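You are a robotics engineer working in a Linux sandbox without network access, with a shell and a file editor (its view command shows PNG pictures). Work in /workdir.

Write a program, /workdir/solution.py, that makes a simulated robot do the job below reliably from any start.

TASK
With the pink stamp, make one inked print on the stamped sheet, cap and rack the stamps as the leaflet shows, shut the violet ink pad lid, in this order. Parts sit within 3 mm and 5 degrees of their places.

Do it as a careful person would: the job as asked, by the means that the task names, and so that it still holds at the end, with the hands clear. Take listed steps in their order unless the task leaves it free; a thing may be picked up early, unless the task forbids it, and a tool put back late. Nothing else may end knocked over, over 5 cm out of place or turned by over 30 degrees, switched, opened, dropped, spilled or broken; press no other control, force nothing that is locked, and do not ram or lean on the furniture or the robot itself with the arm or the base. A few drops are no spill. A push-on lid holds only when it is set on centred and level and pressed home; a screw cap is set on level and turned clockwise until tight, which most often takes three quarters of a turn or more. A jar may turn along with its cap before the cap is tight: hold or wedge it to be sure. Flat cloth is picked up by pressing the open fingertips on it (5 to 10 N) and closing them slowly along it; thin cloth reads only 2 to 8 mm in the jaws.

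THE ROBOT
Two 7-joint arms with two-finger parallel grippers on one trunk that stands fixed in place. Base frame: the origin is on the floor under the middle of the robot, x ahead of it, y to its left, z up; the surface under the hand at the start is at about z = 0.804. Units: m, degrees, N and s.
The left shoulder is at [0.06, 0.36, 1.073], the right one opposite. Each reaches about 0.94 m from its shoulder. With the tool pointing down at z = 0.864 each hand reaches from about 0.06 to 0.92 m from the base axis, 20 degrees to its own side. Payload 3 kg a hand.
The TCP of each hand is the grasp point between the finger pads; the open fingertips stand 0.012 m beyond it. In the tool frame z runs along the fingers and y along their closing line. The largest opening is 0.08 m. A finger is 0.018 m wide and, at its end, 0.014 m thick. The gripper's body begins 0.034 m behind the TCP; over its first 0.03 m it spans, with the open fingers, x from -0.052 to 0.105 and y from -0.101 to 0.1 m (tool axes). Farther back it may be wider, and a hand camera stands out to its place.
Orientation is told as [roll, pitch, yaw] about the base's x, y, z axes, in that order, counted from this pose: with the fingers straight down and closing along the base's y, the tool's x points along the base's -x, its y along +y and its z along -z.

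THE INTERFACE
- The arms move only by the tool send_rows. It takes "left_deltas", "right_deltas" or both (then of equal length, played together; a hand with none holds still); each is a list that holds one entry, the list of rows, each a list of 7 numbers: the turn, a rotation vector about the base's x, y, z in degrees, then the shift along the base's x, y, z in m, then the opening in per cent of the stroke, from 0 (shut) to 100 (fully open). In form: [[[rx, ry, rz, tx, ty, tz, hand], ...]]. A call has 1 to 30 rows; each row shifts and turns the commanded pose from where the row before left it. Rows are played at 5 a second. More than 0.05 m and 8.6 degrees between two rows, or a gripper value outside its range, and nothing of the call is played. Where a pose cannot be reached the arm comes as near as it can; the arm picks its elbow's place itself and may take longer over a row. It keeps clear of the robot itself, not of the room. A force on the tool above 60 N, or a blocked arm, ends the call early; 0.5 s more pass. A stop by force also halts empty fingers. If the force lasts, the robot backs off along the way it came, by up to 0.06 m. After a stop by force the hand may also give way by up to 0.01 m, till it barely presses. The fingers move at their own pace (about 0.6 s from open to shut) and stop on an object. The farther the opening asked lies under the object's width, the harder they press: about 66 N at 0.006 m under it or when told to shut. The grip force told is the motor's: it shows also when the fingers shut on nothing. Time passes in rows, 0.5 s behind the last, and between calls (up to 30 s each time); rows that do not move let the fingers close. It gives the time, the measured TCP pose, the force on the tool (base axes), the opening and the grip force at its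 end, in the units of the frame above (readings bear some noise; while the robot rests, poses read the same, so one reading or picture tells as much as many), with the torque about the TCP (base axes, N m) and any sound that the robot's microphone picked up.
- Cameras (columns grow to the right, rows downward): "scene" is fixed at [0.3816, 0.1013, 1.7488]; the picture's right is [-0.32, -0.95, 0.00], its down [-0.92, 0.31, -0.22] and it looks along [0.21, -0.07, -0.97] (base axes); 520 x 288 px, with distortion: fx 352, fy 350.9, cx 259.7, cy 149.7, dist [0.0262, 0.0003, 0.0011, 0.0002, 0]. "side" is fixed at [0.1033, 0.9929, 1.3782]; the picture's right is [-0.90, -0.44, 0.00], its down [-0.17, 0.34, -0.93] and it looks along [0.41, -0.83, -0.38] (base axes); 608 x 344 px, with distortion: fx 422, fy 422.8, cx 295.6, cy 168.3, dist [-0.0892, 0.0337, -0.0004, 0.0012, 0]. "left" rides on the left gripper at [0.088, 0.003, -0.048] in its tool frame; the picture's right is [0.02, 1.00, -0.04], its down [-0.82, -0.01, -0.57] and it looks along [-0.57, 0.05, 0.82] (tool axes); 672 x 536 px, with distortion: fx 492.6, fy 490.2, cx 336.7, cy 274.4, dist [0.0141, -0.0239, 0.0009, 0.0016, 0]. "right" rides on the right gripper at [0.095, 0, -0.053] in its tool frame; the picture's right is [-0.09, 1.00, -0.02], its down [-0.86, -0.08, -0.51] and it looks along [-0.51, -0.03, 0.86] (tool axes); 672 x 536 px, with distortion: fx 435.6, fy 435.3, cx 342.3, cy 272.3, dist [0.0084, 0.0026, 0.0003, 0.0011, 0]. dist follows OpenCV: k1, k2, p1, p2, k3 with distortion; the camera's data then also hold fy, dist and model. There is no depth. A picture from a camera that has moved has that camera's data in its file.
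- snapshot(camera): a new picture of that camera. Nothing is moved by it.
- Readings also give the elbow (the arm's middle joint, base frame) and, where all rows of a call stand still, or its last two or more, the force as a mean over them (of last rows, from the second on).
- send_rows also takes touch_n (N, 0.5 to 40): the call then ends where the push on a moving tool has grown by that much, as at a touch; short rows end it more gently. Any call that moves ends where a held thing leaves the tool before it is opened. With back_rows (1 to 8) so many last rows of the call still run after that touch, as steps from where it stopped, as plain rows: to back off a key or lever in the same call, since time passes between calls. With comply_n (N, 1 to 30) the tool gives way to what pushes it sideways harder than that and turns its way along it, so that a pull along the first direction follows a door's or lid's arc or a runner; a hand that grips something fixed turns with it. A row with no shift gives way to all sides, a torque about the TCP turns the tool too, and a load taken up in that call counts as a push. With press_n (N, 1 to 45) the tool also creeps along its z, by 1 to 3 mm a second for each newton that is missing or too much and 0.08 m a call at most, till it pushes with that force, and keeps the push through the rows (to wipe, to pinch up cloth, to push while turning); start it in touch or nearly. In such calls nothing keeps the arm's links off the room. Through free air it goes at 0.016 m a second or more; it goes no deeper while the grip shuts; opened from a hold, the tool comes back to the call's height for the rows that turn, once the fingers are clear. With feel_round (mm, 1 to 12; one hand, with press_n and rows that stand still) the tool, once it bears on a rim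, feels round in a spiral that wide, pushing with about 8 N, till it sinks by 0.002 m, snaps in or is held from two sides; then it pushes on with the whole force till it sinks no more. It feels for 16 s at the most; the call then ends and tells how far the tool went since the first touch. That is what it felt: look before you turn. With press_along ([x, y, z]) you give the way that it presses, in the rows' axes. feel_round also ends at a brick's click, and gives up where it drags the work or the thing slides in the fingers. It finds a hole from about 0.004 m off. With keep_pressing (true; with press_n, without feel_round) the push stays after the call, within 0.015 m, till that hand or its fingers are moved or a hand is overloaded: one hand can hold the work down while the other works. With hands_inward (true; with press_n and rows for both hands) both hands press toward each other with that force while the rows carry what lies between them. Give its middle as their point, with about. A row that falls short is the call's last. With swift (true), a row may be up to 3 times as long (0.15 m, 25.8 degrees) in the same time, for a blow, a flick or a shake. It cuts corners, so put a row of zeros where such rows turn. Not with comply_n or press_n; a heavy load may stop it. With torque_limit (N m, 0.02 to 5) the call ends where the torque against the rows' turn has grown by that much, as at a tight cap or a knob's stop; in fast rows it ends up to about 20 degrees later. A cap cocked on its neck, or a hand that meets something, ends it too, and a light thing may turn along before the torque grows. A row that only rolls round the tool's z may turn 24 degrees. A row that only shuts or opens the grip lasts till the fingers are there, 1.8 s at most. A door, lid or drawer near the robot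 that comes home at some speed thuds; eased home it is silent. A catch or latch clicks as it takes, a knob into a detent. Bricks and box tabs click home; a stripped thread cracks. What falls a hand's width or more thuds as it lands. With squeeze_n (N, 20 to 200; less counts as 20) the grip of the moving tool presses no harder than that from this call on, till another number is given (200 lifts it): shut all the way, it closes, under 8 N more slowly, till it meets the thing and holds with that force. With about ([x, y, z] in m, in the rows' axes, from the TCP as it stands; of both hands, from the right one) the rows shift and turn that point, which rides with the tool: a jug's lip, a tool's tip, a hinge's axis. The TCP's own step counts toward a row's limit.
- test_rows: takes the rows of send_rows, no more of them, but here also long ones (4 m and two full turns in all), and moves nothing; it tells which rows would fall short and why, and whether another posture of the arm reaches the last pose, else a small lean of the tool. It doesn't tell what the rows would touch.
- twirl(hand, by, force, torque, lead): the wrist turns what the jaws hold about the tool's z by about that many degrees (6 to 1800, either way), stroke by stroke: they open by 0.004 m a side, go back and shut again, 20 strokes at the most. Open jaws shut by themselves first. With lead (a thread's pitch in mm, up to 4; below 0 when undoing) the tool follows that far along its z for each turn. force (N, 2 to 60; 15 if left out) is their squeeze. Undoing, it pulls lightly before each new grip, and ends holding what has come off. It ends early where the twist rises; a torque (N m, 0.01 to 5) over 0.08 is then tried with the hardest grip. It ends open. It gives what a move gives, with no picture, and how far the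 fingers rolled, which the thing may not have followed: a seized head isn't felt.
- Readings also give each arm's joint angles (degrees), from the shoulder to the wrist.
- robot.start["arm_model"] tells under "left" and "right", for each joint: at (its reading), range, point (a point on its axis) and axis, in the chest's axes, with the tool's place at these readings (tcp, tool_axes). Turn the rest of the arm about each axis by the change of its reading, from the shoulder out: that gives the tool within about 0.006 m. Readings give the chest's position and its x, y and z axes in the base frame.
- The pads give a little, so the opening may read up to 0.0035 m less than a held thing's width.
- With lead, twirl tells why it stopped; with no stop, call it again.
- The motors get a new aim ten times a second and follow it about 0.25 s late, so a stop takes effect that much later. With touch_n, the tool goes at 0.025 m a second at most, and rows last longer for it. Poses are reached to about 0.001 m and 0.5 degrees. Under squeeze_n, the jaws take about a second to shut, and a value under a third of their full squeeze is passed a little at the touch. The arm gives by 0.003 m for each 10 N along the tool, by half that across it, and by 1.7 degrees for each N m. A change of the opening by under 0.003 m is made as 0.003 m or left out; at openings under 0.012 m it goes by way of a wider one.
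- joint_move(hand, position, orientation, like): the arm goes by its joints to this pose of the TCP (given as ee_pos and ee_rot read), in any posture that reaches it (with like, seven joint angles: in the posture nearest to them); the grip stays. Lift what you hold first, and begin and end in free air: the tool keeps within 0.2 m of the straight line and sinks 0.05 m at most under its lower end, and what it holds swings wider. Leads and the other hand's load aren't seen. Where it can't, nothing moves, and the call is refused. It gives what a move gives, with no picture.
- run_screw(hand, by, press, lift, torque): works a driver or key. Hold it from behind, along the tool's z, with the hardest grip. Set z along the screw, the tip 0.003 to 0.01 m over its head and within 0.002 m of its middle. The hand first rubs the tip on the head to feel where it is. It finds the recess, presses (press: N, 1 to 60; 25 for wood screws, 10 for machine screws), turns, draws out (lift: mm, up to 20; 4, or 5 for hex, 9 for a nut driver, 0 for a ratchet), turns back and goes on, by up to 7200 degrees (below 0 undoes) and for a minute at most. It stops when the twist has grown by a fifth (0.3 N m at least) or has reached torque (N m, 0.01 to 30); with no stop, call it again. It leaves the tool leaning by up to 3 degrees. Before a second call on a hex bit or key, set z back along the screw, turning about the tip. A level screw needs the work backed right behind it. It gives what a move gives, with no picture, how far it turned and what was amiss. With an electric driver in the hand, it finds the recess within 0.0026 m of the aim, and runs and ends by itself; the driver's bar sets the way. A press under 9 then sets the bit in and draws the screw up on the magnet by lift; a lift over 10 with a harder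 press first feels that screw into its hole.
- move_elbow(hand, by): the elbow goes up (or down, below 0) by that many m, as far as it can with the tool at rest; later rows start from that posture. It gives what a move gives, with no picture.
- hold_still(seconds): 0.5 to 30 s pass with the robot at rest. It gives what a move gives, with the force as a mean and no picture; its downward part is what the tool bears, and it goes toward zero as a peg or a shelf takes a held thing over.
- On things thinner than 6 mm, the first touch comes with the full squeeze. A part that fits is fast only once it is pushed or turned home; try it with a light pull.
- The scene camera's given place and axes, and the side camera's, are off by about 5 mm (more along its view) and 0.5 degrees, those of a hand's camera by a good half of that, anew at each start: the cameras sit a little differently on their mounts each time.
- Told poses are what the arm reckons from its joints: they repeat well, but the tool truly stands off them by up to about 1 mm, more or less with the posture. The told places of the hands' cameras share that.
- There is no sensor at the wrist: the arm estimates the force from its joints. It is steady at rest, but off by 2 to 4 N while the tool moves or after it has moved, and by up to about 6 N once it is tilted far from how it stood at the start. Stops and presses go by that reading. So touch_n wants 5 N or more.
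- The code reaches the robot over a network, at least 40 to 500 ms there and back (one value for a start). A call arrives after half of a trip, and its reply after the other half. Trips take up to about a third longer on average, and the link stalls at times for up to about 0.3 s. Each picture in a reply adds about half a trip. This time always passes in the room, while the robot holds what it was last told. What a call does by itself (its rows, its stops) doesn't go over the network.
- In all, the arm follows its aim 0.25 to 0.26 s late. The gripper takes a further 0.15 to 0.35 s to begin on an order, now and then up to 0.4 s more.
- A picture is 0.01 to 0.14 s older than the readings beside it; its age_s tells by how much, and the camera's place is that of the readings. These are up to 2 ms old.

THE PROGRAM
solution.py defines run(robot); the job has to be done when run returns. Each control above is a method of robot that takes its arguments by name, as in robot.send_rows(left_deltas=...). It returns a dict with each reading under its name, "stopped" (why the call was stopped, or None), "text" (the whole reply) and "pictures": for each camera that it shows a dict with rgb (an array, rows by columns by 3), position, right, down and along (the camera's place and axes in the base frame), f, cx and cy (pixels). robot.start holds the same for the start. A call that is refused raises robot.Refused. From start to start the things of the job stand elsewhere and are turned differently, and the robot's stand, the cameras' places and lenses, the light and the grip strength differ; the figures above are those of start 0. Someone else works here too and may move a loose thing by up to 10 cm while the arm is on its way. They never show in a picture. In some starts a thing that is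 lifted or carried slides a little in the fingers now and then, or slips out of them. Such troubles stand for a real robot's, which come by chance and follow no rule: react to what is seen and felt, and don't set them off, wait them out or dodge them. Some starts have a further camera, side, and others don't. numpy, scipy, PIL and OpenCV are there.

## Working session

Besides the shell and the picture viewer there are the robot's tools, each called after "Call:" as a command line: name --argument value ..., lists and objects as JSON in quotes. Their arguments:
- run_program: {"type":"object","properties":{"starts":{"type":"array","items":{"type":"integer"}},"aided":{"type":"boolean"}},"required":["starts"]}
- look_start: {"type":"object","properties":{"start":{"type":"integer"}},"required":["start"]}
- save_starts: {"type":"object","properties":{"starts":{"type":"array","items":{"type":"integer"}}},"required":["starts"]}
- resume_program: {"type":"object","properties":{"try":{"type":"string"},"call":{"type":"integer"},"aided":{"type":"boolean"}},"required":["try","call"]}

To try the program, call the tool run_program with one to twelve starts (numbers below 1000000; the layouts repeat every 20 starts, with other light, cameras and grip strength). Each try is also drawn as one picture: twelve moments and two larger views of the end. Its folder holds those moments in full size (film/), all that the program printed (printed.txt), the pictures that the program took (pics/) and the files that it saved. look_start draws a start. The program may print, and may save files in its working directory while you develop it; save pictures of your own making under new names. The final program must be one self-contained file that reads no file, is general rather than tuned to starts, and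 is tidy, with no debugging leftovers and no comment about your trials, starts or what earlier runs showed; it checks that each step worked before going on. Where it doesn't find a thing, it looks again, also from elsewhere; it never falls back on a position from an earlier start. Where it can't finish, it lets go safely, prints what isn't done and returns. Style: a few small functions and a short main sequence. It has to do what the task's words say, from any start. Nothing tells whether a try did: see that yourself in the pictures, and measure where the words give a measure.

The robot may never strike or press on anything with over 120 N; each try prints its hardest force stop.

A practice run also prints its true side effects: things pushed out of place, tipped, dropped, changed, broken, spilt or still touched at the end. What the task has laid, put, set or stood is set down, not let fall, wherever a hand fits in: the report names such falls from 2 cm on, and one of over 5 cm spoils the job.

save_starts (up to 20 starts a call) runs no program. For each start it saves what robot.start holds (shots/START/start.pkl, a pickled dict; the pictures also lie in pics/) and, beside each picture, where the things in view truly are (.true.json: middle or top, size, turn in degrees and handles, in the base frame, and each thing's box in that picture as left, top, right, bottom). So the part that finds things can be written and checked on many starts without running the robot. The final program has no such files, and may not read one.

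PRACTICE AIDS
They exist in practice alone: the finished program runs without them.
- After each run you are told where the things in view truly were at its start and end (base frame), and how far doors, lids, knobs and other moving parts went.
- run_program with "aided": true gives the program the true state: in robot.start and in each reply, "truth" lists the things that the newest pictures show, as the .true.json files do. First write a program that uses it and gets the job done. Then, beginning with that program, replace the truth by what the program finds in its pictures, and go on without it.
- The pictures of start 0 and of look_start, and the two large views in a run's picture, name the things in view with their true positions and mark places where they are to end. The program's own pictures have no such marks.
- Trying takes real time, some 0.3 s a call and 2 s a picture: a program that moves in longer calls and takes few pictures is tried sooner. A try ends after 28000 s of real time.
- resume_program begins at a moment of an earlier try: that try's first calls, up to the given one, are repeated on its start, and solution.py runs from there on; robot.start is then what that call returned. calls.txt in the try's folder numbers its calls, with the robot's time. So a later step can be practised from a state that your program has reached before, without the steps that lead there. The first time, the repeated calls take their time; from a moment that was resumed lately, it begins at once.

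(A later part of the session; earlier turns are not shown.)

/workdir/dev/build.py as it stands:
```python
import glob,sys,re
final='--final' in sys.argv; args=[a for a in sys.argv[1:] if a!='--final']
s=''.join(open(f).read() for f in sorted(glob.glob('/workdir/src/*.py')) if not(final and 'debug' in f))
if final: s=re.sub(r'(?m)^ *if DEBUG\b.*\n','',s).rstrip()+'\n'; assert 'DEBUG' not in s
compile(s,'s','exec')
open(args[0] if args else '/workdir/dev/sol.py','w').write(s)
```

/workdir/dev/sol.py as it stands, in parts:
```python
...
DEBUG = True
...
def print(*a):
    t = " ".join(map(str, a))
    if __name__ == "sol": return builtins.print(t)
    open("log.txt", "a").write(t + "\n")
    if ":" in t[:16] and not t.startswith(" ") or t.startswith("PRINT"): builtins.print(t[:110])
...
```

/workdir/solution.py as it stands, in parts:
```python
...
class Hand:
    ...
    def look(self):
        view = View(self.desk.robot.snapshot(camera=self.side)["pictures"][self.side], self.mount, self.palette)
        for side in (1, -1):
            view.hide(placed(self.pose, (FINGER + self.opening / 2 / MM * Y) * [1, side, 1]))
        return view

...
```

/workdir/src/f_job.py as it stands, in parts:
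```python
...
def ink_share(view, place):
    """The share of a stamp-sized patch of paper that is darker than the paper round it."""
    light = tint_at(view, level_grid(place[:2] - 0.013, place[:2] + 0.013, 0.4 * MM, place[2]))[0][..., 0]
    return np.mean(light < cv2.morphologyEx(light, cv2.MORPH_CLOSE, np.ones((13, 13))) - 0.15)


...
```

```bash
cd /workdir && sed -n 960,1470p solution.py
```

```text
    if support < (0.5 if is_tidy(desk, shape, pose) else 0.36):
        raise Trouble(f"{named(part)} is no longer under the hand")
    place = grasp[0] + (now[0] - pose[0]) * [1, 1, 0]
    hand.move((place + 0.015 * Z, grasp[1]), (place, grasp[1]), step=3 * MM, rest=1, touch_n=9)
    if np.linalg.norm(hand.pose[0] - place) > 3 * MM:
        drag_clear(hand, shape, now)
        raise Trouble("the fingers met something on their way down")
    hand.grip(0, squeeze_n=GENTLE)
    hand.load = part
    hand.hold = hand.pose[1].inv().apply(now[0] - hand.pose[0]) * [1, 0, 1], hand.pose[1].inv() * now[1]
    hand.move(hand.over(hand.aim), step=0.015, rest=1)


def pick(hand, part, *destinations):
    """Take a standing stamp by its knob or a cap by its wall, leaning enough to reach the destinations."""
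    desk, shape = hand.desk, part[0]
    view = inspect(hand, part)
    place = desk.parts[part][0]
    lean = lean_for(hand, place, *destinations)
    turn = min(range(-60, 61, 15), key=lambda t: crowding(view, desk, place, hand.heading(place) + t) + abs(t) / 700)
    rot = euler(0, -lean, hand.heading(place) + turn)
    if shape is CAP:
        grasp = np.r_[place[:2], desk.top + (6 + 0.12 * lean) * MM] + rot.apply(8 * MM * Z)
    else:
        grasp = np.r_[place[:2], desk.top + 2 * shape.half - MM] + rot.apply(MM * Z)
    close_on(hand, part, (grasp, rot))
    hand.gauge()


def put_down(hand, rot=None):
    """Set the load on a bare place that both hands reach: on its end, or with the hand turned as given."""
    desk, part = hand.desk, hand.load
    near = desk.inboard(0) - 0.04 * X
    desk.bare = find_bare(hand.look_at(near, 0.17, 10), desk, near)
    if rot is None:
        with suppress(Trouble):
            hand.gauge()
        axis = hand.hold[1].apply(Z)
        rot = euler() if is_fallen(hand.hold) else Rot.align_vectors([Z], [axis * np.sign(axis[2])])[0]
    turned = rot * hand.hold[1]
    middle = desk.bare + part[0].depth(turned) * Z
    hand.travel((middle + 0.016 * Z - rot.apply(hand.hold[0]), rot))
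    hand.shift(-0.0155 * Z, step=1.5 * MM, touch_n=7)
    hand.release()
    desk.parts[part] = middle, turned


def bearing(pose):
    """The hand's yaw at which the top of a fallen part points toward the hand's camera."""
    return np.degrees(np.arctan2(*-pose[1].apply(Z)[1::-1]))


def grasp_at(desk, point, lean, yaw):
    """The hand's pose round a point of a tumbled part, with the fingertips clear of the ground."""
    place = point + euler(0, lean, yaw).apply(5 * MM * Z)
    place[2] = max(place[2], ground(desk, finger_marks(point, yaw))[..., 2].max() + TIP + (1.5 - lean / 15) * MM)
    return place, euler(0, lean, yaw)


def carry_clear(hand, part, view):
    """Take a tumbled part from above, across its knob, body or ends, and lay it on a bare place."""
    desk, shape = hand.desk, part[0]
    pose, options = desk.parts[part], []
    for liking, share, turn in ((0.3, 0.8, 0), (0.15, -0.3, 0), (0, 0, 90)):
        point = placed(pose, share * shape.levels[-1] * Z)
        yaw = hand.heading(point) + wrapped(bearing(pose) + turn - hand.heading(point), 180)
        grasp = grasp_at(desk, point, 0, yaw)
        cost = crowding(view, desk, point, yaw) + (grasp[0] - point)[2] / 0.01 - liking
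        options.append((cost + RANDOM.uniform(0, 0.05 * desk.tries), grasp, yaw, 0.046 if turn else 0.038))
    _, grasp, yaw, opening = min(options, key=lambda option: option[0])
    if lean_for(hand, grasp[0]) > 6 or hits_leaflet(desk, grasp[0], yaw):
        drag_clear(hand, shape, pose)
        return
    close_on(hand, part, grasp, opening)
    outward = wrapped(hand.sign * (yaw - bearing(pose)) + TIPPING_YAW)
    put_down(hand, euler(yaw=hand.sign * np.clip(outward, -120, TIPPING_YAW)) if is_fallen(pose) else None)


def tip_up(hand, part, yaw):
    """Take a part at a slant and set it down turned by a quarter, with its near side up."""
    shape, pose = part[0], hand.desk.parts[part]
    point = placed(pose, min(0, 13 - shape.levels[-1]) * Z)
    close_on(hand, part, grasp_at(hand.desk, point, -35, yaw))
    put_down(hand, euler(0, 52, hand.sign * 75))


def stand_up(hand, part):
    """Set a tumbled part on its end on the table."""
    desk = hand.desk
    for _ in range(6):
        before = desk.parts.pop(part)[0]
        pose, view = examine(hand, part, before)
        desk.parts[part] = need(pose, f"{named(part)} where it was")
        if is_tidy(desk, part[0], pose):
            return
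        yaw = bearing(pose) if is_fallen(pose) else hand.sign * TIPPING_YAW
        if level_distance(pose[0], desk.bare) < 0.02 and -45 < hand.sign * yaw - TIPPING_YAW < 20:
            tip_up(hand, part, yaw)
        else:
            carry_clear(hand, part, view)
    raise Trouble(f"{named(part)} does not stay on its end")


def bring_in_reach(hand, part):
    """See to it that a loose part stands on its end where this hand can take it."""
    pose = locate(hand.desk, part)
    if not is_tidy(hand.desk, part[0], pose):
        helper = min(hand.desk.hands,
                     key=lambda one: lean_for(one, pose[0]) // 6 + one.distance(pose[0]) + 0.2 * bool(one.load))
        if helper.load:
            put_down(helper)
        stand_up(helper, part)
    elif hand.distance(pose[0]) > max(LEANING_REACH - 0.015, hand.other.distance(pose[0])):
        if hand.other.load:
            put_down(hand.other)
        pick(hand.other, part)
        put_down(hand.other)


def fetch(hand, part, *destinations):
    """Get the part into this hand, from wherever it is."""
    if hand.load == part and hand.holds_straight:
        return
    if hand.other.load == part:
        put_down(hand.other)
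    if hand.load:
        put_down(hand)
    bring_in_reach(hand, part)
    pick(hand, part, *[place for place in destinations if hand.distance(place) < LEANING_REACH + 0.01])


# ---------------------------------------------------------------- the print

def dab(hand, place, force):
    """Press the held stamp flat on a surface, in one stroke."""
    rot = euler(yaw=hand.heading(place))
    hand.travel(hand.carrying(place + 0.01 * Z, rot))
    hand.gauge()
    hand.move(hand.carrying(place + 4 * MM * Z, rot), step=3 * MM, rest=2)
    unloaded = hand.force[2]
    for depth in (6.5, 1.2, 1.2, 1.2, 1.2, 1.2, 1.2):
        if hand.force[2] - unloaded < force:
            hand.shift(-depth * MM * Z, step=0.8 * MM, rest=2)
    pressed = hand.force[2] - unloaded
    hand.shift(0.02 * Z, step=4 * MM)
    if pressed < force / 2:
        raise Trouble("the stamp did not meet the surface")


def hover(hand, place):
    """Hold the load over a place and take a picture of both."""
    hand.travel(hand.over(hand.carrying(place, euler(yaw=hand.heading(place)))))
    return hand.gauge()


def ink_share(view, place):
    """The share of a stamp-sized patch of paper that is darker than the paper round it."""
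    light = tint_at(view, level_grid(place[:2] - 0.013, place[:2] + 0.013, 0.4 * MM, place[2]))[0][..., 0]
    return np.mean(light < cv2.morphologyEx(light, cv2.MORPH_CLOSE, np.ones((13, 13))) - 0.15)


def shows_print(hand):
    place = hand.desk.blank
    hand.travel(hand.over((place, euler(yaw=hand.heading(place)))), 0.01)
    share = ink_share(hand.look(), place)
    return share > 0.02


def ink_stamp(hand):
    desk = hand.desk
    view = hover(hand, placed(desk.pad, -30 * Y))
    pad, support = fit([view], PAD, desk.pad, np.diag([2, 2, 0.5]) * MM, [2 * Z])
    if support < 0.35:
        desk.pad = search(desk, find_pad, "the violet pad")
        raise Trouble("the pad was not where it had been")
    dab(hand, placed(pad, -30 * Y + Z), 12)


def make_print(desk):
    hand = desk.nearest_hand(desk.pad[0], desk.blank)
    if desk.sheet_touched and shows_print(hand):
        return
    if not hand.load:
        bring_in_reach(hand.other, (CAP, "pink"))
    fetch(hand, (STAMP, "pink"), desk.pad[0], desk.blank, hole_for(desk, "pink"))
    ink_stamp(hand)
    for _ in range(3):
        patch = level_grid(desk.blank[:2] - 0.018, desk.blank[:2] + 0.018, MM, desk.top)
        if paper_and_ink([hover(hand, desk.blank)], patch)[0].mean() > 0.97:
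            break
        desk.blank = search(desk, find_blank, "the stamped sheet", [hand.look_at(desk.blank, 0.3)])
    desk.sheet_touched = True
    dab(hand, desk.blank, min(12 + 4 * desk.tries, 20))     # a harder press turns a tilted stamp flat
    if not shows_print(hand):
        raise Trouble("the stamp left no print")


# ---------------------------------------------------------------- capping and racking

def hole_for(desk, colour):
    return placed(desk.stand, HOLES[desk.labels.index(colour)])


def lower_into(hand, mouth, find_mouth):
    """Lower the load into an upward mouth, lining the two up in the same pictures."""
    rot, bias = euler(yaw=hand.heading(mouth)), np.zeros(3)
    mouth = find_mouth(hover(hand, mouth))
    for _ in range(5):
        for height in (9, 7):
            hand.reach(hand.carrying(mouth + height * MM * Z - bias, rot), within=1.5 * MM)
            mouth = find_mouth(hand.gauge())
        hand.creep(mouth - bias, -Z)
        hand.shift(-0.015 * Z, step=MM, touch_n=6)
        if (hand.load_end + bias - mouth)[2] < -3 * MM:
            return
        view = hand.gauge()                     # resting on the rim: both are at one height, which fixes the depth
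        mouth, sight = find_mouth(view), hand.load_end - view.pos
        bias = sight * (mouth - hand.load_end)[2] / sight[2]
        hand.shift(6 * MM * Z)
    raise Trouble("the stamp keeps catching on the rim")


def press_home(hand, way, sound):
    """Press harder and harder in this direction till the catch is heard, then ease off."""
    holders = [holder for holder in hand.desk.hands if holder.load]
    for holder in holders:
        holder.wait(squeeze_n=FIRM)
    for _ in range(32):
        if sound not in hand.desk.heard and -hand.force @ way < HARDEST_PUSH:
            hand.shift(2 * MM * way, step=1.1 * MM, rest=1)
    for _ in range(8):
        if -hand.force @ way > 8:
            hand.shift(0.3 * MM * (hand.force @ way) * way, step=3 * MM, rest=2)
    for holder in holders:
        holder.wait(squeeze_n=GENTLE)
    return sound in hand.desk.heard


def check_hold(hand, pose):
    """Put down a level load that has turned in the fingers or slid off their middle: it would not bear a press."""
    off_middle = (placed(pose, hand.load[0].levels[-2] * Z) - hand.pose[0]) @ hand.pose[1].apply(X)
    if abs(off_middle) > 5 * MM or abs(pose[1].apply(Z) @ Y) < np.cos(np.radians(8)):
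        get_ready(hand.desk)
        put_down(hand)
        raise Trouble(f"the load had slid in the {hand.side} hand")


def misalignment(stamp_hand, cap_hand):
    """From the die to the cap's mouth; each camera measures across its own line of sight."""
    views = stamp_hand.gauge(), cap_hand.gauge()
    cap, stamp = cap_hand.fit_load(views[0]), stamp_hand.fit_load(views[1])
    check_hold(cap_hand, cap)
    check_hold(stamp_hand, stamp)
    gaps = np.array([lower_end(CAP, cap) - stamp_hand.load_end, cap_hand.load_end - lower_end(STAMP, stamp)])
    across = [unit(np.cross(Y, cap_hand.load_end - view.pos)) for view in views]
    return np.linalg.solve([*across, Y], [across[0] @ gaps[0], across[1] @ gaps[1], gaps[:, 1].mean()])


def face_each_other(hand, twist, place):
    """Turn the hand level so that its load points at the other hand, with its end at this place."""
    side = hand.sign * Y
    level = euler(-90 * hand.sign)
    pose = hand.carrying(place, euler(pitch=twist) * level)
    hand.reach((pose[0] + 0.12 * side, euler(-30 * hand.sign)), (pose[0] + 0.08 * side, level),
               (pose[0] + 0.05 * side, pose[1]), pose)


def turn_down(hand):
    """Draw a level hand back to its own side and point it down again."""
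    if hand.aim[1].apply(Z)[2] < 0.5:
        place = hand.aim[0] + 0.07 * hand.sign * Y
        hand.reach((place, hand.aim[1]), (place + 0.04 * hand.sign * Y, euler(-70 * hand.sign)),
                   (place + 0.08 * hand.sign * Y, euler()), within=0.02)


def cap_in_the_air(stamp_hand, cap_hand):
    """Press the stamp into the cap that the other hand holds."""
    desk = stamp_hand.desk
    meeting, toward = desk.inboard(-0.03) + 0.16 * Z, cap_hand.sign * Y
    stamp_hand.park()
    face_each_other(cap_hand, 90, meeting)
    face_each_other(stamp_hand, 0, meeting - 0.019 * toward)
    for _ in range(8):
        gap = misalignment(stamp_hand, cap_hand)
        apart = cap_hand.load_end - stamp_hand.load_end - gap
        stamp_hand.creep(stamp_hand.load_end + gap, toward)
        stamp_hand.shift(0.017 * toward, step=MM, touch_n=7)
        depth = (stamp_hand.load_end + apart - cap_hand.load_end) @ toward
        if (depth > 2.5 * MM or "snap" in desk.heard) and press_home(stamp_hand, toward, "snap"):
            return
        stamp_hand.shift((-0.018 - depth) * toward, step=0.005, rest=2)
    raise Trouble("the cap does not click on")


def cap_on_the_table(hand, cap):
    """Press the stamp into a cap that lies with its mouth up."""
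    def find_mouth(view):
        pose = need(find_standing(view, hand.desk, *cap, place, 0.02), f"{named(cap)} where it was")
        return pose[0] + (CAP.half + 0.4 * MM) * Z

    inspect(hand, cap)
    place = hand.desk.parts.pop(cap)[0]
    lower_into(hand, place, find_mouth)
    if not press_home(hand, -Z, "snap"):
        raise Trouble("the cap does not click on")


def join(desk, stamp, cap):
    """Press the stamp into its cap, with the hands that reach the parts and the stamp's hole best."""
    def mouth_up():
        return not desk.holder(cap) and locate(desk, cap)[1].apply(Z)[2] < -0.7

    hole = hole_for(desk, stamp[1])
    hand = desk.holder(stamp) or desk.holder(cap) and desk.holder(cap).other or min(desk.hands, key=lambda hand: max(
        hand.distance(hole), hand.distance(locate(desk, stamp)[0]), hand.other.distance(locate(desk, cap)[0])))
    if not desk.holder(cap):
        bring_in_reach(hand if mouth_up() else hand.other, cap)
    fetch(hand, stamp, hole)
    if mouth_up():
        cap_on_the_table(hand, cap)
    else:
        fetch(hand.other, cap)
        fetch(hand, stamp, hole)
        cap_in_the_air(hand, hand.other)


def cap_stamp(desk, colour):
    stamp, cap = (STAMP, colour), (CAP, colour)
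    if "snap" not in desk.heard:
        join(desk, stamp, cap)
    if hand := desk.holder(stamp):
        hand.load, hand.hold = (CAPPED, colour), (placed(hand.hold, -1.3 * Z), hand.hold[1])
    if desk.holder(cap):
        desk.holder(cap).release()


def track_stand(desk, view):
    pose, support = fit([view], STAND, desk.stand, np.diag([2, 2, 1]) * MM, [1.5 * Z])
    if support < 0.27:
        desk.stand, desk.labels = search(desk, find_stand, "the stand")
        raise Trouble("the stand was not where it had been")
    desk.stand = pose


def is_racked(hand, colour):
    """Look whether the capped stamp stands upright in its hole."""
    desk, hole = hand.desk, hole_for(hand.desk, colour)
    view = close_view(hand, hole, 0.17)
    track_stand(desk, view)
    seat = hole_for(desk, colour) + (CAPPED.half - 8.4 * MM) * Z
    pose, support = fit([view], CAPPED, (seat, euler()), np.diag([1, 1, 0.5]) * MM, [2 * X, 2 * Y])
    return support > 0.45 and level_distance(pose[0], seat) < 2.5 * MM and pose[1].magnitude() < np.radians(5)


def rack_stamp(desk, colour):
    def find_mouth(view):
        track_stand(desk, view)
        return hole_for(desk, colour)

    part, hole = (CAPPED, colour), hole_for(desk, colour)
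    hand = desk.holder(part)
    if not hand and is_racked(desk.nearest_hand(hole), colour):
        return
    if hand and (hand.distance(hole) - UPRIGHT_REACH) / 0.0032 > 4 + np.degrees(hand.hold[1].apply(Z)[0]):
        put_down(hand)
    hand = desk.holder(part) or desk.nearest_hand(hole)
    fetch(hand, part, hole)
    lower_into(hand, hole, find_mouth)
    hand.release()
    if not is_racked(hand, colour):
        raise Trouble(f"the {colour} stamp does not stand in its hole")


def check_stand(desk):
    """Look at all three holes, and rack anew what no longer stands in its own."""
    for colour in COLOURS:
        rack_stamp(desk, colour)


# ---------------------------------------------------------------- the lid

def felt_is_covered(view, desk):
    """Whether the lid's pale top shows where the dark felt lies."""
    tint = tint_at(view, placed(desk.pad, circle(9, 4 * Z - 26 * Y)[0])[None])[0]
    return np.mean((tint[..., 0] > -1.1) & (tint[..., 2] > -0.4)) > 0.7


def watch_lid(hand, before):
    """Look at the pad from two sides; returns how far its lid stands open now."""
    desk, (hinge, rot) = hand.desk, hand.desk.pad
    yaw = (rot * euler(yaw=90)).as_euler("xyz", degrees=True)[2]
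    views = [hand.look_at(hinge, 0.23, -5, 0.6 * yaw + turn) for turn in (-30, 30)]
    covered = all(felt_is_covered(view, desk) for view in views)
    angles = np.arange(0, 25, 10) if covered else np.arange(25, np.clip(before + 30, 100, 180), 10)
    lid, support = best_fit(views, LID, [(hinge, rot * euler(180 - angle)) for angle in angles],
                            rot.apply(np.diag([3, 7, 0.3]) * MM), [2 * Z, rot.apply(4 * X)])
    if support < (0.4 if covered else 0.55):
        desk.pad = search(desk, find_pad, "the violet pad", views)
        raise Trouble("the pad was not where it had been")
    yaw, _, raised = (lid[1] * euler(-90)).as_euler("ZYX", degrees=True)
    desk.pad = lid[0], euler(yaw=yaw)
    return 90 - raised


def on_lid(desk, angle, point, lean, corner):
    """The hand's pose that puts a corner of its fingertips on a point of the lid (both in mm)."""
    rot = desk.pad[1] * euler(lean) * euler(yaw=90)
    return placed((desk.pad[0], desk.pad[1] * euler(180 - angle)), point) - rot.apply([corner * MM, 0, -TIP]), rot


def lift_lid(hand, angle):
    """Pinch the lid's side wall and swing it up as far as the hand can turn along with it."""
    offset = min(192 - angle, 66)               # from the lid's turn to the hand's lean
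    last = 180 - offset - (26 if offset < 45 else 36)
    depth = 3 + 4 * np.sin(np.radians(2 * offset))

    def pinching(angle, height=-depth):
        return on_lid(hand.desk, angle, [43.7, 45, height], 180 - angle - offset, 8)

    hand.opening_asked = 0.016
    hand.travel(pinching(angle, 9))
    hand.move(pinching(angle), step=2.5 * MM, touch_n=8)
    hand.grip(0, squeeze_n=GENTLE)
    hand.move(*map(pinching, np.linspace(angle, last, 14)), touch_n=15)
    hand.grip(0.016)
    hand.move(pinching(last, 9), step=0.006)


def tip_lid(hand, angle):
    """Bear lightly on the upright lid's edge, which pins the pad, and lead it over while easing off."""
    def on_edge(angle, radius):
        return on_lid(hand.desk, angle, [0, radius, -4], 0, -2)

    hand.opening_asked = 0
    hand.travel(on_edge(angle, 65))
    hand.move(on_edge(angle, 56), step=0.7 * MM, touch_n=5)
    edge = np.clip((hand.pose[0] - on_edge(angle, 0)[0])[2] / MM / np.sin(np.radians(angle)), 57.5, 61)
    hand.move(*(on_edge(a, edge - np.interp(a, (68, 84), (0, 1.8))) for a in np.linspace(angle, 60, 12)),
              step=2.5 * MM, touch_n=20)
    hand.shift(0.02 * Z, step=0.01)


def press_lid(hand, angle):
    """Push the sloping lid down with shut fingertips, and press it till it clicks."""
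    arc = [on_lid(hand.desk, a, [0, max(48, 57 - a / 4), -4.5], 0, -7) for a in np.linspace(angle + 15, 12, 18)]
    hand.opening_asked = 0
    hand.travel(arc[0])
    hand.move(*arc, touch_n=20)
    hand.shift(-0.015 * Z, step=1.5 * MM, touch_n=8)
    if 2.5 * MM < hand.pose[0][2] - TIP - hand.desk.top - HINGE_HEIGHT < 15 * MM:
        press_home(hand, -Z, "click")
    hand.shift(0.04 * Z, step=0.01)


def shut_lid(desk):
    hand, angle = desk.nearest_hand(desk.pad[0]), 180
    desk.headroom = 82 * MM                     # clears the raised lid
    for _ in range(8):
        angle = watch_lid(hand, angle)
        if angle < 15 and "click" in desk.heard:
            return
        (lift_lid if angle > 100 else tip_lid if angle > 68 else press_lid)(hand, angle)
    raise Trouble("the lid does not shut")


# ---------------------------------------------------------------- the job

def get_ready(desk):
    """Bring both hands to rest, pointing down and clear of the things on the table."""
    for hand in sorted(desk.hands, key=lambda hand: bool(hand.load)):
        if desk.tries:
            hand.wait(4)
            hand.aim = hand.pose
        turn_down(hand)
        hand.move(hand.over(hand.aim), step=0.015)


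def clear_hands(desk):
    for hand in desk.hands:
        if hand.load:
            put_down(hand)
    for hand in desk.hands:
        hand.park()


def attempt(desk, step, *arguments):
    """Do a step, anew when something goes wrong, with empty hands if that recurs. Returns whether it got done."""
    desk.heard, troubles = "", []
    for desk.tries in range(15):
        try:
            get_ready(desk)
            if desk.tries > 1 and troubles[-1] == troubles[-2]:
                clear_hands(desk)
            step(desk, *arguments)
            return True
        except (Trouble, desk.robot.Refused, ValueError, cv2.error) as trouble:
            troubles.append(f"{step.__name__}: {trouble}")
            print(troubles[-1])
    return False


def run(robot):
    desk = Desk(robot)
    steps = [(survey,), (make_print,)]
    steps += [(step, colour) for colour in COLOURS for step in (cap_stamp, rack_stamp)]
    steps += [(check_stand,), (shut_lid,), (check_stand,)]
    while steps and attempt(desk, *steps[0]):
        steps.pop(0)
    attempt(desk, clear_hands)
    for step, *arguments in dict.fromkeys(steps):
        print("not done:", step.__name__, *arguments)
```

```bash
cd /workdir && grep -n -A6 "def shows_print" src/*.py; ls; ls runs 2>/dev/null | tail -5; ls tries 2>/dev/null | tail -5
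```

```text
src/f_job.py:295:def shows_print(hand):
src/f_job.py-296-    place = hand.desk.blank
src/f_job.py-297-    hand.travel(hand.over((place, euler(yaw=hand.heading(place)))), 0.01)
src/f_job.py-298-    share = ink_share(hand.look(), place)
src/f_job.py-299-    if DEBUG: print("PRINT", share.round(3))
src/f_job.py-300-    return share > 0.02
src/f_job.py-301-
dev
pics
runs
shots
solution.py
src
start0
tab.py
v
043_start224
043_start225
043_start226
043_start227
043_start228
```

```bash
cd /workdir && python - <<'E'
p='src/f_job.py'
s=open(p).read()
old='''    share = ink_share(hand.look(), place)
    if DEBUG: print("PRINT", share.round(3))
    return share > 0.02
'''
new='''    return ink_share(hand.look(), place) > 0.02
'''
assert old in s
open(p,'w').write(s.replace(old,new))
E
python dev/build.py --final solution.py && python dev/lint.py solution.py; grep -n -B3 "DEBUG" src/[a-y]*.py | head -120
```

```text
unused top ['run']
unused methods Trouble []
unused methods View []
unused methods Flat []
unused methods Turned []
unused methods Hand []
unused methods Desk []
unused attrs set()
__call__ unused ['view', 'pose'] undefined [] shadows set()
151 functions; longest [(17, 'rack_stamp'), (19, 'survey'), (20, 'close_on'), (22, 'calibrate'), (25, 'fit')]
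src/b_cal.py-64-        mount = least_squares(residuals, mount, x_scale=MM, args=(on_table,)).x
src/b_cal.py-65-        points, miss, _ = triangulate(mount)
src/b_cal.py-66-        on_table = abs(points[:, 2] - top) < band * MM
src/b_cal.py:67:    if DEBUG: print("   calibrated", (mount * 1e3).round(1), on_table.sum(), len(points))
--
src/d_find.py-130-def gapes(view, cap):
src/d_find.py-131-    """Whether the mouth of a cap that lies flat shows from above."""
src/d_find.py-132-    mouth, along = joined([circle(CAP.inner[0], CAP.levels[-1] * Z)])
src/d_find.py:133:    if DEBUG: print("   gape", edge_support(view, cap[0] + mouth[None], along).mean().round(2))
--
src/d_find.py-136-
src/d_find.py-137-def ranked(fits, view, shape, colour, least):
src/d_find.py-138-    """Those of the fits that have enough edge support and the right colour, the best first."""
src/d_find.py:139:    if DEBUG: print("   seed", colour, shape.name, sorted(round(float(f[1]), 2) for f in fits)[::-1])
--
src/d_find.py-156-def find_tumbled(views, desk, shape, colour, near=np.zeros(3), within=2.0):
src/d_find.py-157-    """Poses in which a part of this shape and colour may lie, the likeliest first."""
src/d_find.py-158-    fits = [fit_tumbled(views, desk, shape, seed) for seed in part_seeds(views[0], desk, colour, near, within)]
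src/d_find.py:159:    if DEBUG and fits: [show("tumbled", view, shape, *max(fits, key=lambda f: f[1])) for view in views]
--
src/d_find.py-189-                guesses.append(pose)
src/d_find.py-190-        if guesses:
src/d_find.py-191-            pose, support = best_fit(close, STAND, guesses, [4 * MM * X, 4 * MM * Y, MM * Z], [6 * Z])
src/d_find.py:192:            if DEBUG: print("   stand", len(guesses), round(support, 2))
--
src/d_find.py-218-        centre = np.r_[centre, desk.top + HINGE_HEIGHT]
src/d_find.py-219-        close = nearest_views(views, centre, 4)
src/d_find.py-220-        pad, support = fit(close, PAD, (placed((centre, rot), 30 * Y), rot), np.diag([3, 3, 0.5]) * MM, [4 * Z])
src/d_find.py:221:        if DEBUG: print("   pad", round(support, 2), long, short)
src/d_find.py-222-        if support > 0.35 and min(long, short) > 0.03:
src/d_find.py-223-            sides = pad, (placed(pad, -60 * Y), euler(yaw=180) * pad[1])
src/d_find.py:224:            if DEBUG: print("   sides", [lid_support(close, side).round(2) for side in sides])
--
src/d_find.py-258-    room = MM * clearance(sheet & clean & ~inked)
src/d_find.py-259-    handy = np.median(grid[sheet & inked], 0) - 0.05 * X
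src/d_find.py-260-    score = np.minimum(room, 0.055) - 0.2 * np.linalg.norm(grid - handy, axis=2)
src/d_find.py:261:    if DEBUG: print("   blank", np.sort(prints)[-3:], room.flat[score.argmax()], score.max())
--
src/e_hand.py-90-            self.aim = self.aim[0] + step[3:], Rot.from_rotvec(step[:3], degrees=True) * self.aim[1]
src/e_hand.py-91-        if reply["stopped"] or "press_n" in options:
src/e_hand.py-92-            self.aim = self.pose
src/e_hand.py:93:        if DEBUG: note(self, reply)
--
src/e_hand.py-132-            if np.linalg.norm(place - self.pose[0]) > 3 * MM:
src/e_hand.py-133-                self.wait(3)
src/e_hand.py-134-            miss = np.linalg.norm(place - self.pose[0])
src/e_hand.py:135:            if DEBUG and miss > 3 * MM: print("   short", self.side, place.round(3), (self.pose[0] - place).round(4))
--
src/e_hand.py-143-        """Bring the load's end up to a mouth in short steps, each of which corrects the sideways error."""
src/e_hand.py-144-        for gap in (7, 4, 1.5) + (4, 1.5) * 3:
src/e_hand.py-145-            self.shift(mouth - gap * MM * way - self.load_end, step=4 * MM, rest=1)
src/e_hand.py:146:            if DEBUG: print("     creep", ((self.load_end - mouth) * 1e3).round(2))
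--
src/e_hand.py-163-    def untwist(self):
src/e_hand.py-164-        """Bring back an elbow that has wandered sideways, without moving the tool."""
src/e_hand.py-165-        if abs(self.desk.reading[self.side + "_joint angles"][2] - POSTURE[2]) > 20:
src/e_hand.py:166:            if DEBUG: print("   posture", self.side, self.desk.reading[self.side + "_joint angles"], self.desk.reading["time_s"])
--
src/e_hand.py-168-                self.desk.reading = self.desk.robot.joint_move(hand=self.side, position=self.aim[0].tolist(),
src/e_hand.py-169-                                                               orientation=[0, 0, 0], like=POSTURE)
src/e_hand.py-170-                self.aim = self.pose
src/e_hand.py:171:                if DEBUG: print("   ->", self.desk.reading[self.side + "_joint angles"], self.desk.reading["time_s"]), note(self, self.desk.reading)
--
src/e_hand.py-179-        view = View(self.desk.robot.snapshot(camera=self.side)["pictures"][self.side], self.mount, self.palette)
src/e_hand.py-180-        for side in (1, -1):
src/e_hand.py-181-            view.hide(placed(self.pose, (FINGER + self.opening / 2 / MM * Y) * [1, side, 1]))
src/e_hand.py:182:        if DEBUG: record(self, view)
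--
src/e_hand.py-195-        for scope in (1, 2.5):
src/e_hand.py-196-            pose, support = fit([view], self.load[0], self.load_pose, 2 * MM * scope * axes,
src/e_hand.py-197-                                [axes[0], 2.5 * scope ** 2 * axes[1]])
src/e_hand.py:198:            if DEBUG: print("       free", np.degrees((pose[1] * self.load_pose[1].inv()).magnitude()).round(1), support.round(2))
src/e_hand.py-199-            if (pose[1] * self.load_pose[1].inv()).magnitude() < np.radians(6.5):     # too little to tell
src/e_hand.py-200-                pose = fit([view], self.load[0], (pose[0], self.load_pose[1]), MM * axes)[0]
src/e_hand.py:201:            if DEBUG: show("load", view, self.load[0], pose, support, self)
--
src/f_job.py-37-        hand.move(hand.over(hand.aim))
src/f_job.py-38-        hand.mount, seen = calibrate(own, desk.top)
src/f_job.py-39-        views, points, tops = views + own, points + [seen], tops + [desk.top]
src/f_job.py:40:    if DEBUG: print("tops", np.round(tops, 4))
--
src/f_job.py-126-    hand.move((grasp[0] + 0.02 * Z, grasp[1]), step=5 * MM, rest=1, touch_n=9)
src/f_job.py-127-    view = hand.look()
src/f_job.py-128-    now, support = fit([view], shape, pose, np.diag([2, 2, 0.3]) * MM)
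src/f_job.py:129:    if DEBUG: show("near", view, shape, now, support)
--
src/f_job.py-152-        grasp = np.r_[place[:2], desk.top + (6 + 0.12 * lean) * MM] + rot.apply(8 * MM * Z)
src/f_job.py-153-    else:
src/f_job.py-154-        grasp = np.r_[place[:2], desk.top + 2 * shape.half - MM] + rot.apply(MM * Z)
src/f_job.py:155:    if DEBUG: print("pick", hand.side, part[1], shape.name, place.round(4), rot.as_euler("xyz", degrees=True).round())
--
src/f_job.py-198-        cost = crowding(view, desk, point, yaw) + (grasp[0] - point)[2] / 0.01 - liking
src/f_job.py-199-        options.append((cost + RANDOM.uniform(0, 0.05 * desk.tries), grasp, yaw, 0.046 if turn else 0.038))
src/f_job.py-200-    _, grasp, yaw, opening = min(options, key=lambda option: option[0])
src/f_job.py:201:    if DEBUG: print("carry_clear", hand.side, named(part), pose[0].round(4), pose[1].apply(Z).round(2), [round(float(o[0]), 2) for o in options], round(yaw))
--
src/f_job.py-211-    """Take a part at a slant and set it down turned by a quarter, with its near side up."""
src/f_job.py-212-    shape, pose = part[0], hand.desk.parts[part]
src/f_job.py-213-    point = placed(pose, min(0, 13 - shape.levels[-1]) * Z)
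src/f_job.py:214:    if DEBUG: print("tip_up", hand.side, named(part), pose[0].round(4), pose[1].apply(Z).round(2), round(yaw))
--
src/f_job.py-273-    for depth in (6.5, 1.2, 1.2, 1.2, 1.2, 1.2, 1.2):
src/f_job.py-274-        if hand.force[2] - unloaded < force:
src/f_job.py-275-            hand.shift(-depth * MM * Z, step=0.8 * MM, rest=2)
src/f_job.py:276:            if DEBUG: print("   dab", (hand.force[2] - unloaded).round(1), ((hand.load_end - place) * 1e3).round(1))
--
src/f_job.py-302-    desk = hand.desk
src/f_job.py-303-    view = hover(hand, placed(desk.pad, -30 * Y))
src/f_job.py-304-    pad, support = fit([view], PAD, desk.pad, np.diag([2, 2, 0.5]) * MM, [2 * Z])
src/f_job.py:305:    if DEBUG: show("pad", view, PAD, pad, support)
--
src/f_job.py-344-            mouth = find_mouth(hand.gauge())
src/f_job.py-345-        hand.creep(mouth - bias, -Z)
src/f_job.py-346-        hand.shift(-0.015 * Z, step=MM, touch_n=6)
src/f_job.py:347:        if DEBUG: print("   lowered", ((hand.load_end + bias - mouth) * 1e3).round(2))
--
src/f_job.py-350-        view = hand.gauge()                     # resting on the rim: both are at one height, which fixes the depth
src/f_job.py-351-        mouth, sight = find_mouth(view), hand.load_end - view.pos
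src/f_job.py-352-        bias = sight * (mouth - hand.load_end)[2] / sight[2]
src/f_job.py:353:        if DEBUG: print("   on rim", (bias * 1e3).round(2), ((hand.load_end + bias - mouth) * 1e3).round(2))
```

```bash
cd /workdir && cp solution.py dev/final_a.py && md5sum solution.py && python -c "import solution; print('ok')"
```

```text
34e013eb9fb2545c7628465ec2cf81d0  solution.py
ok
```

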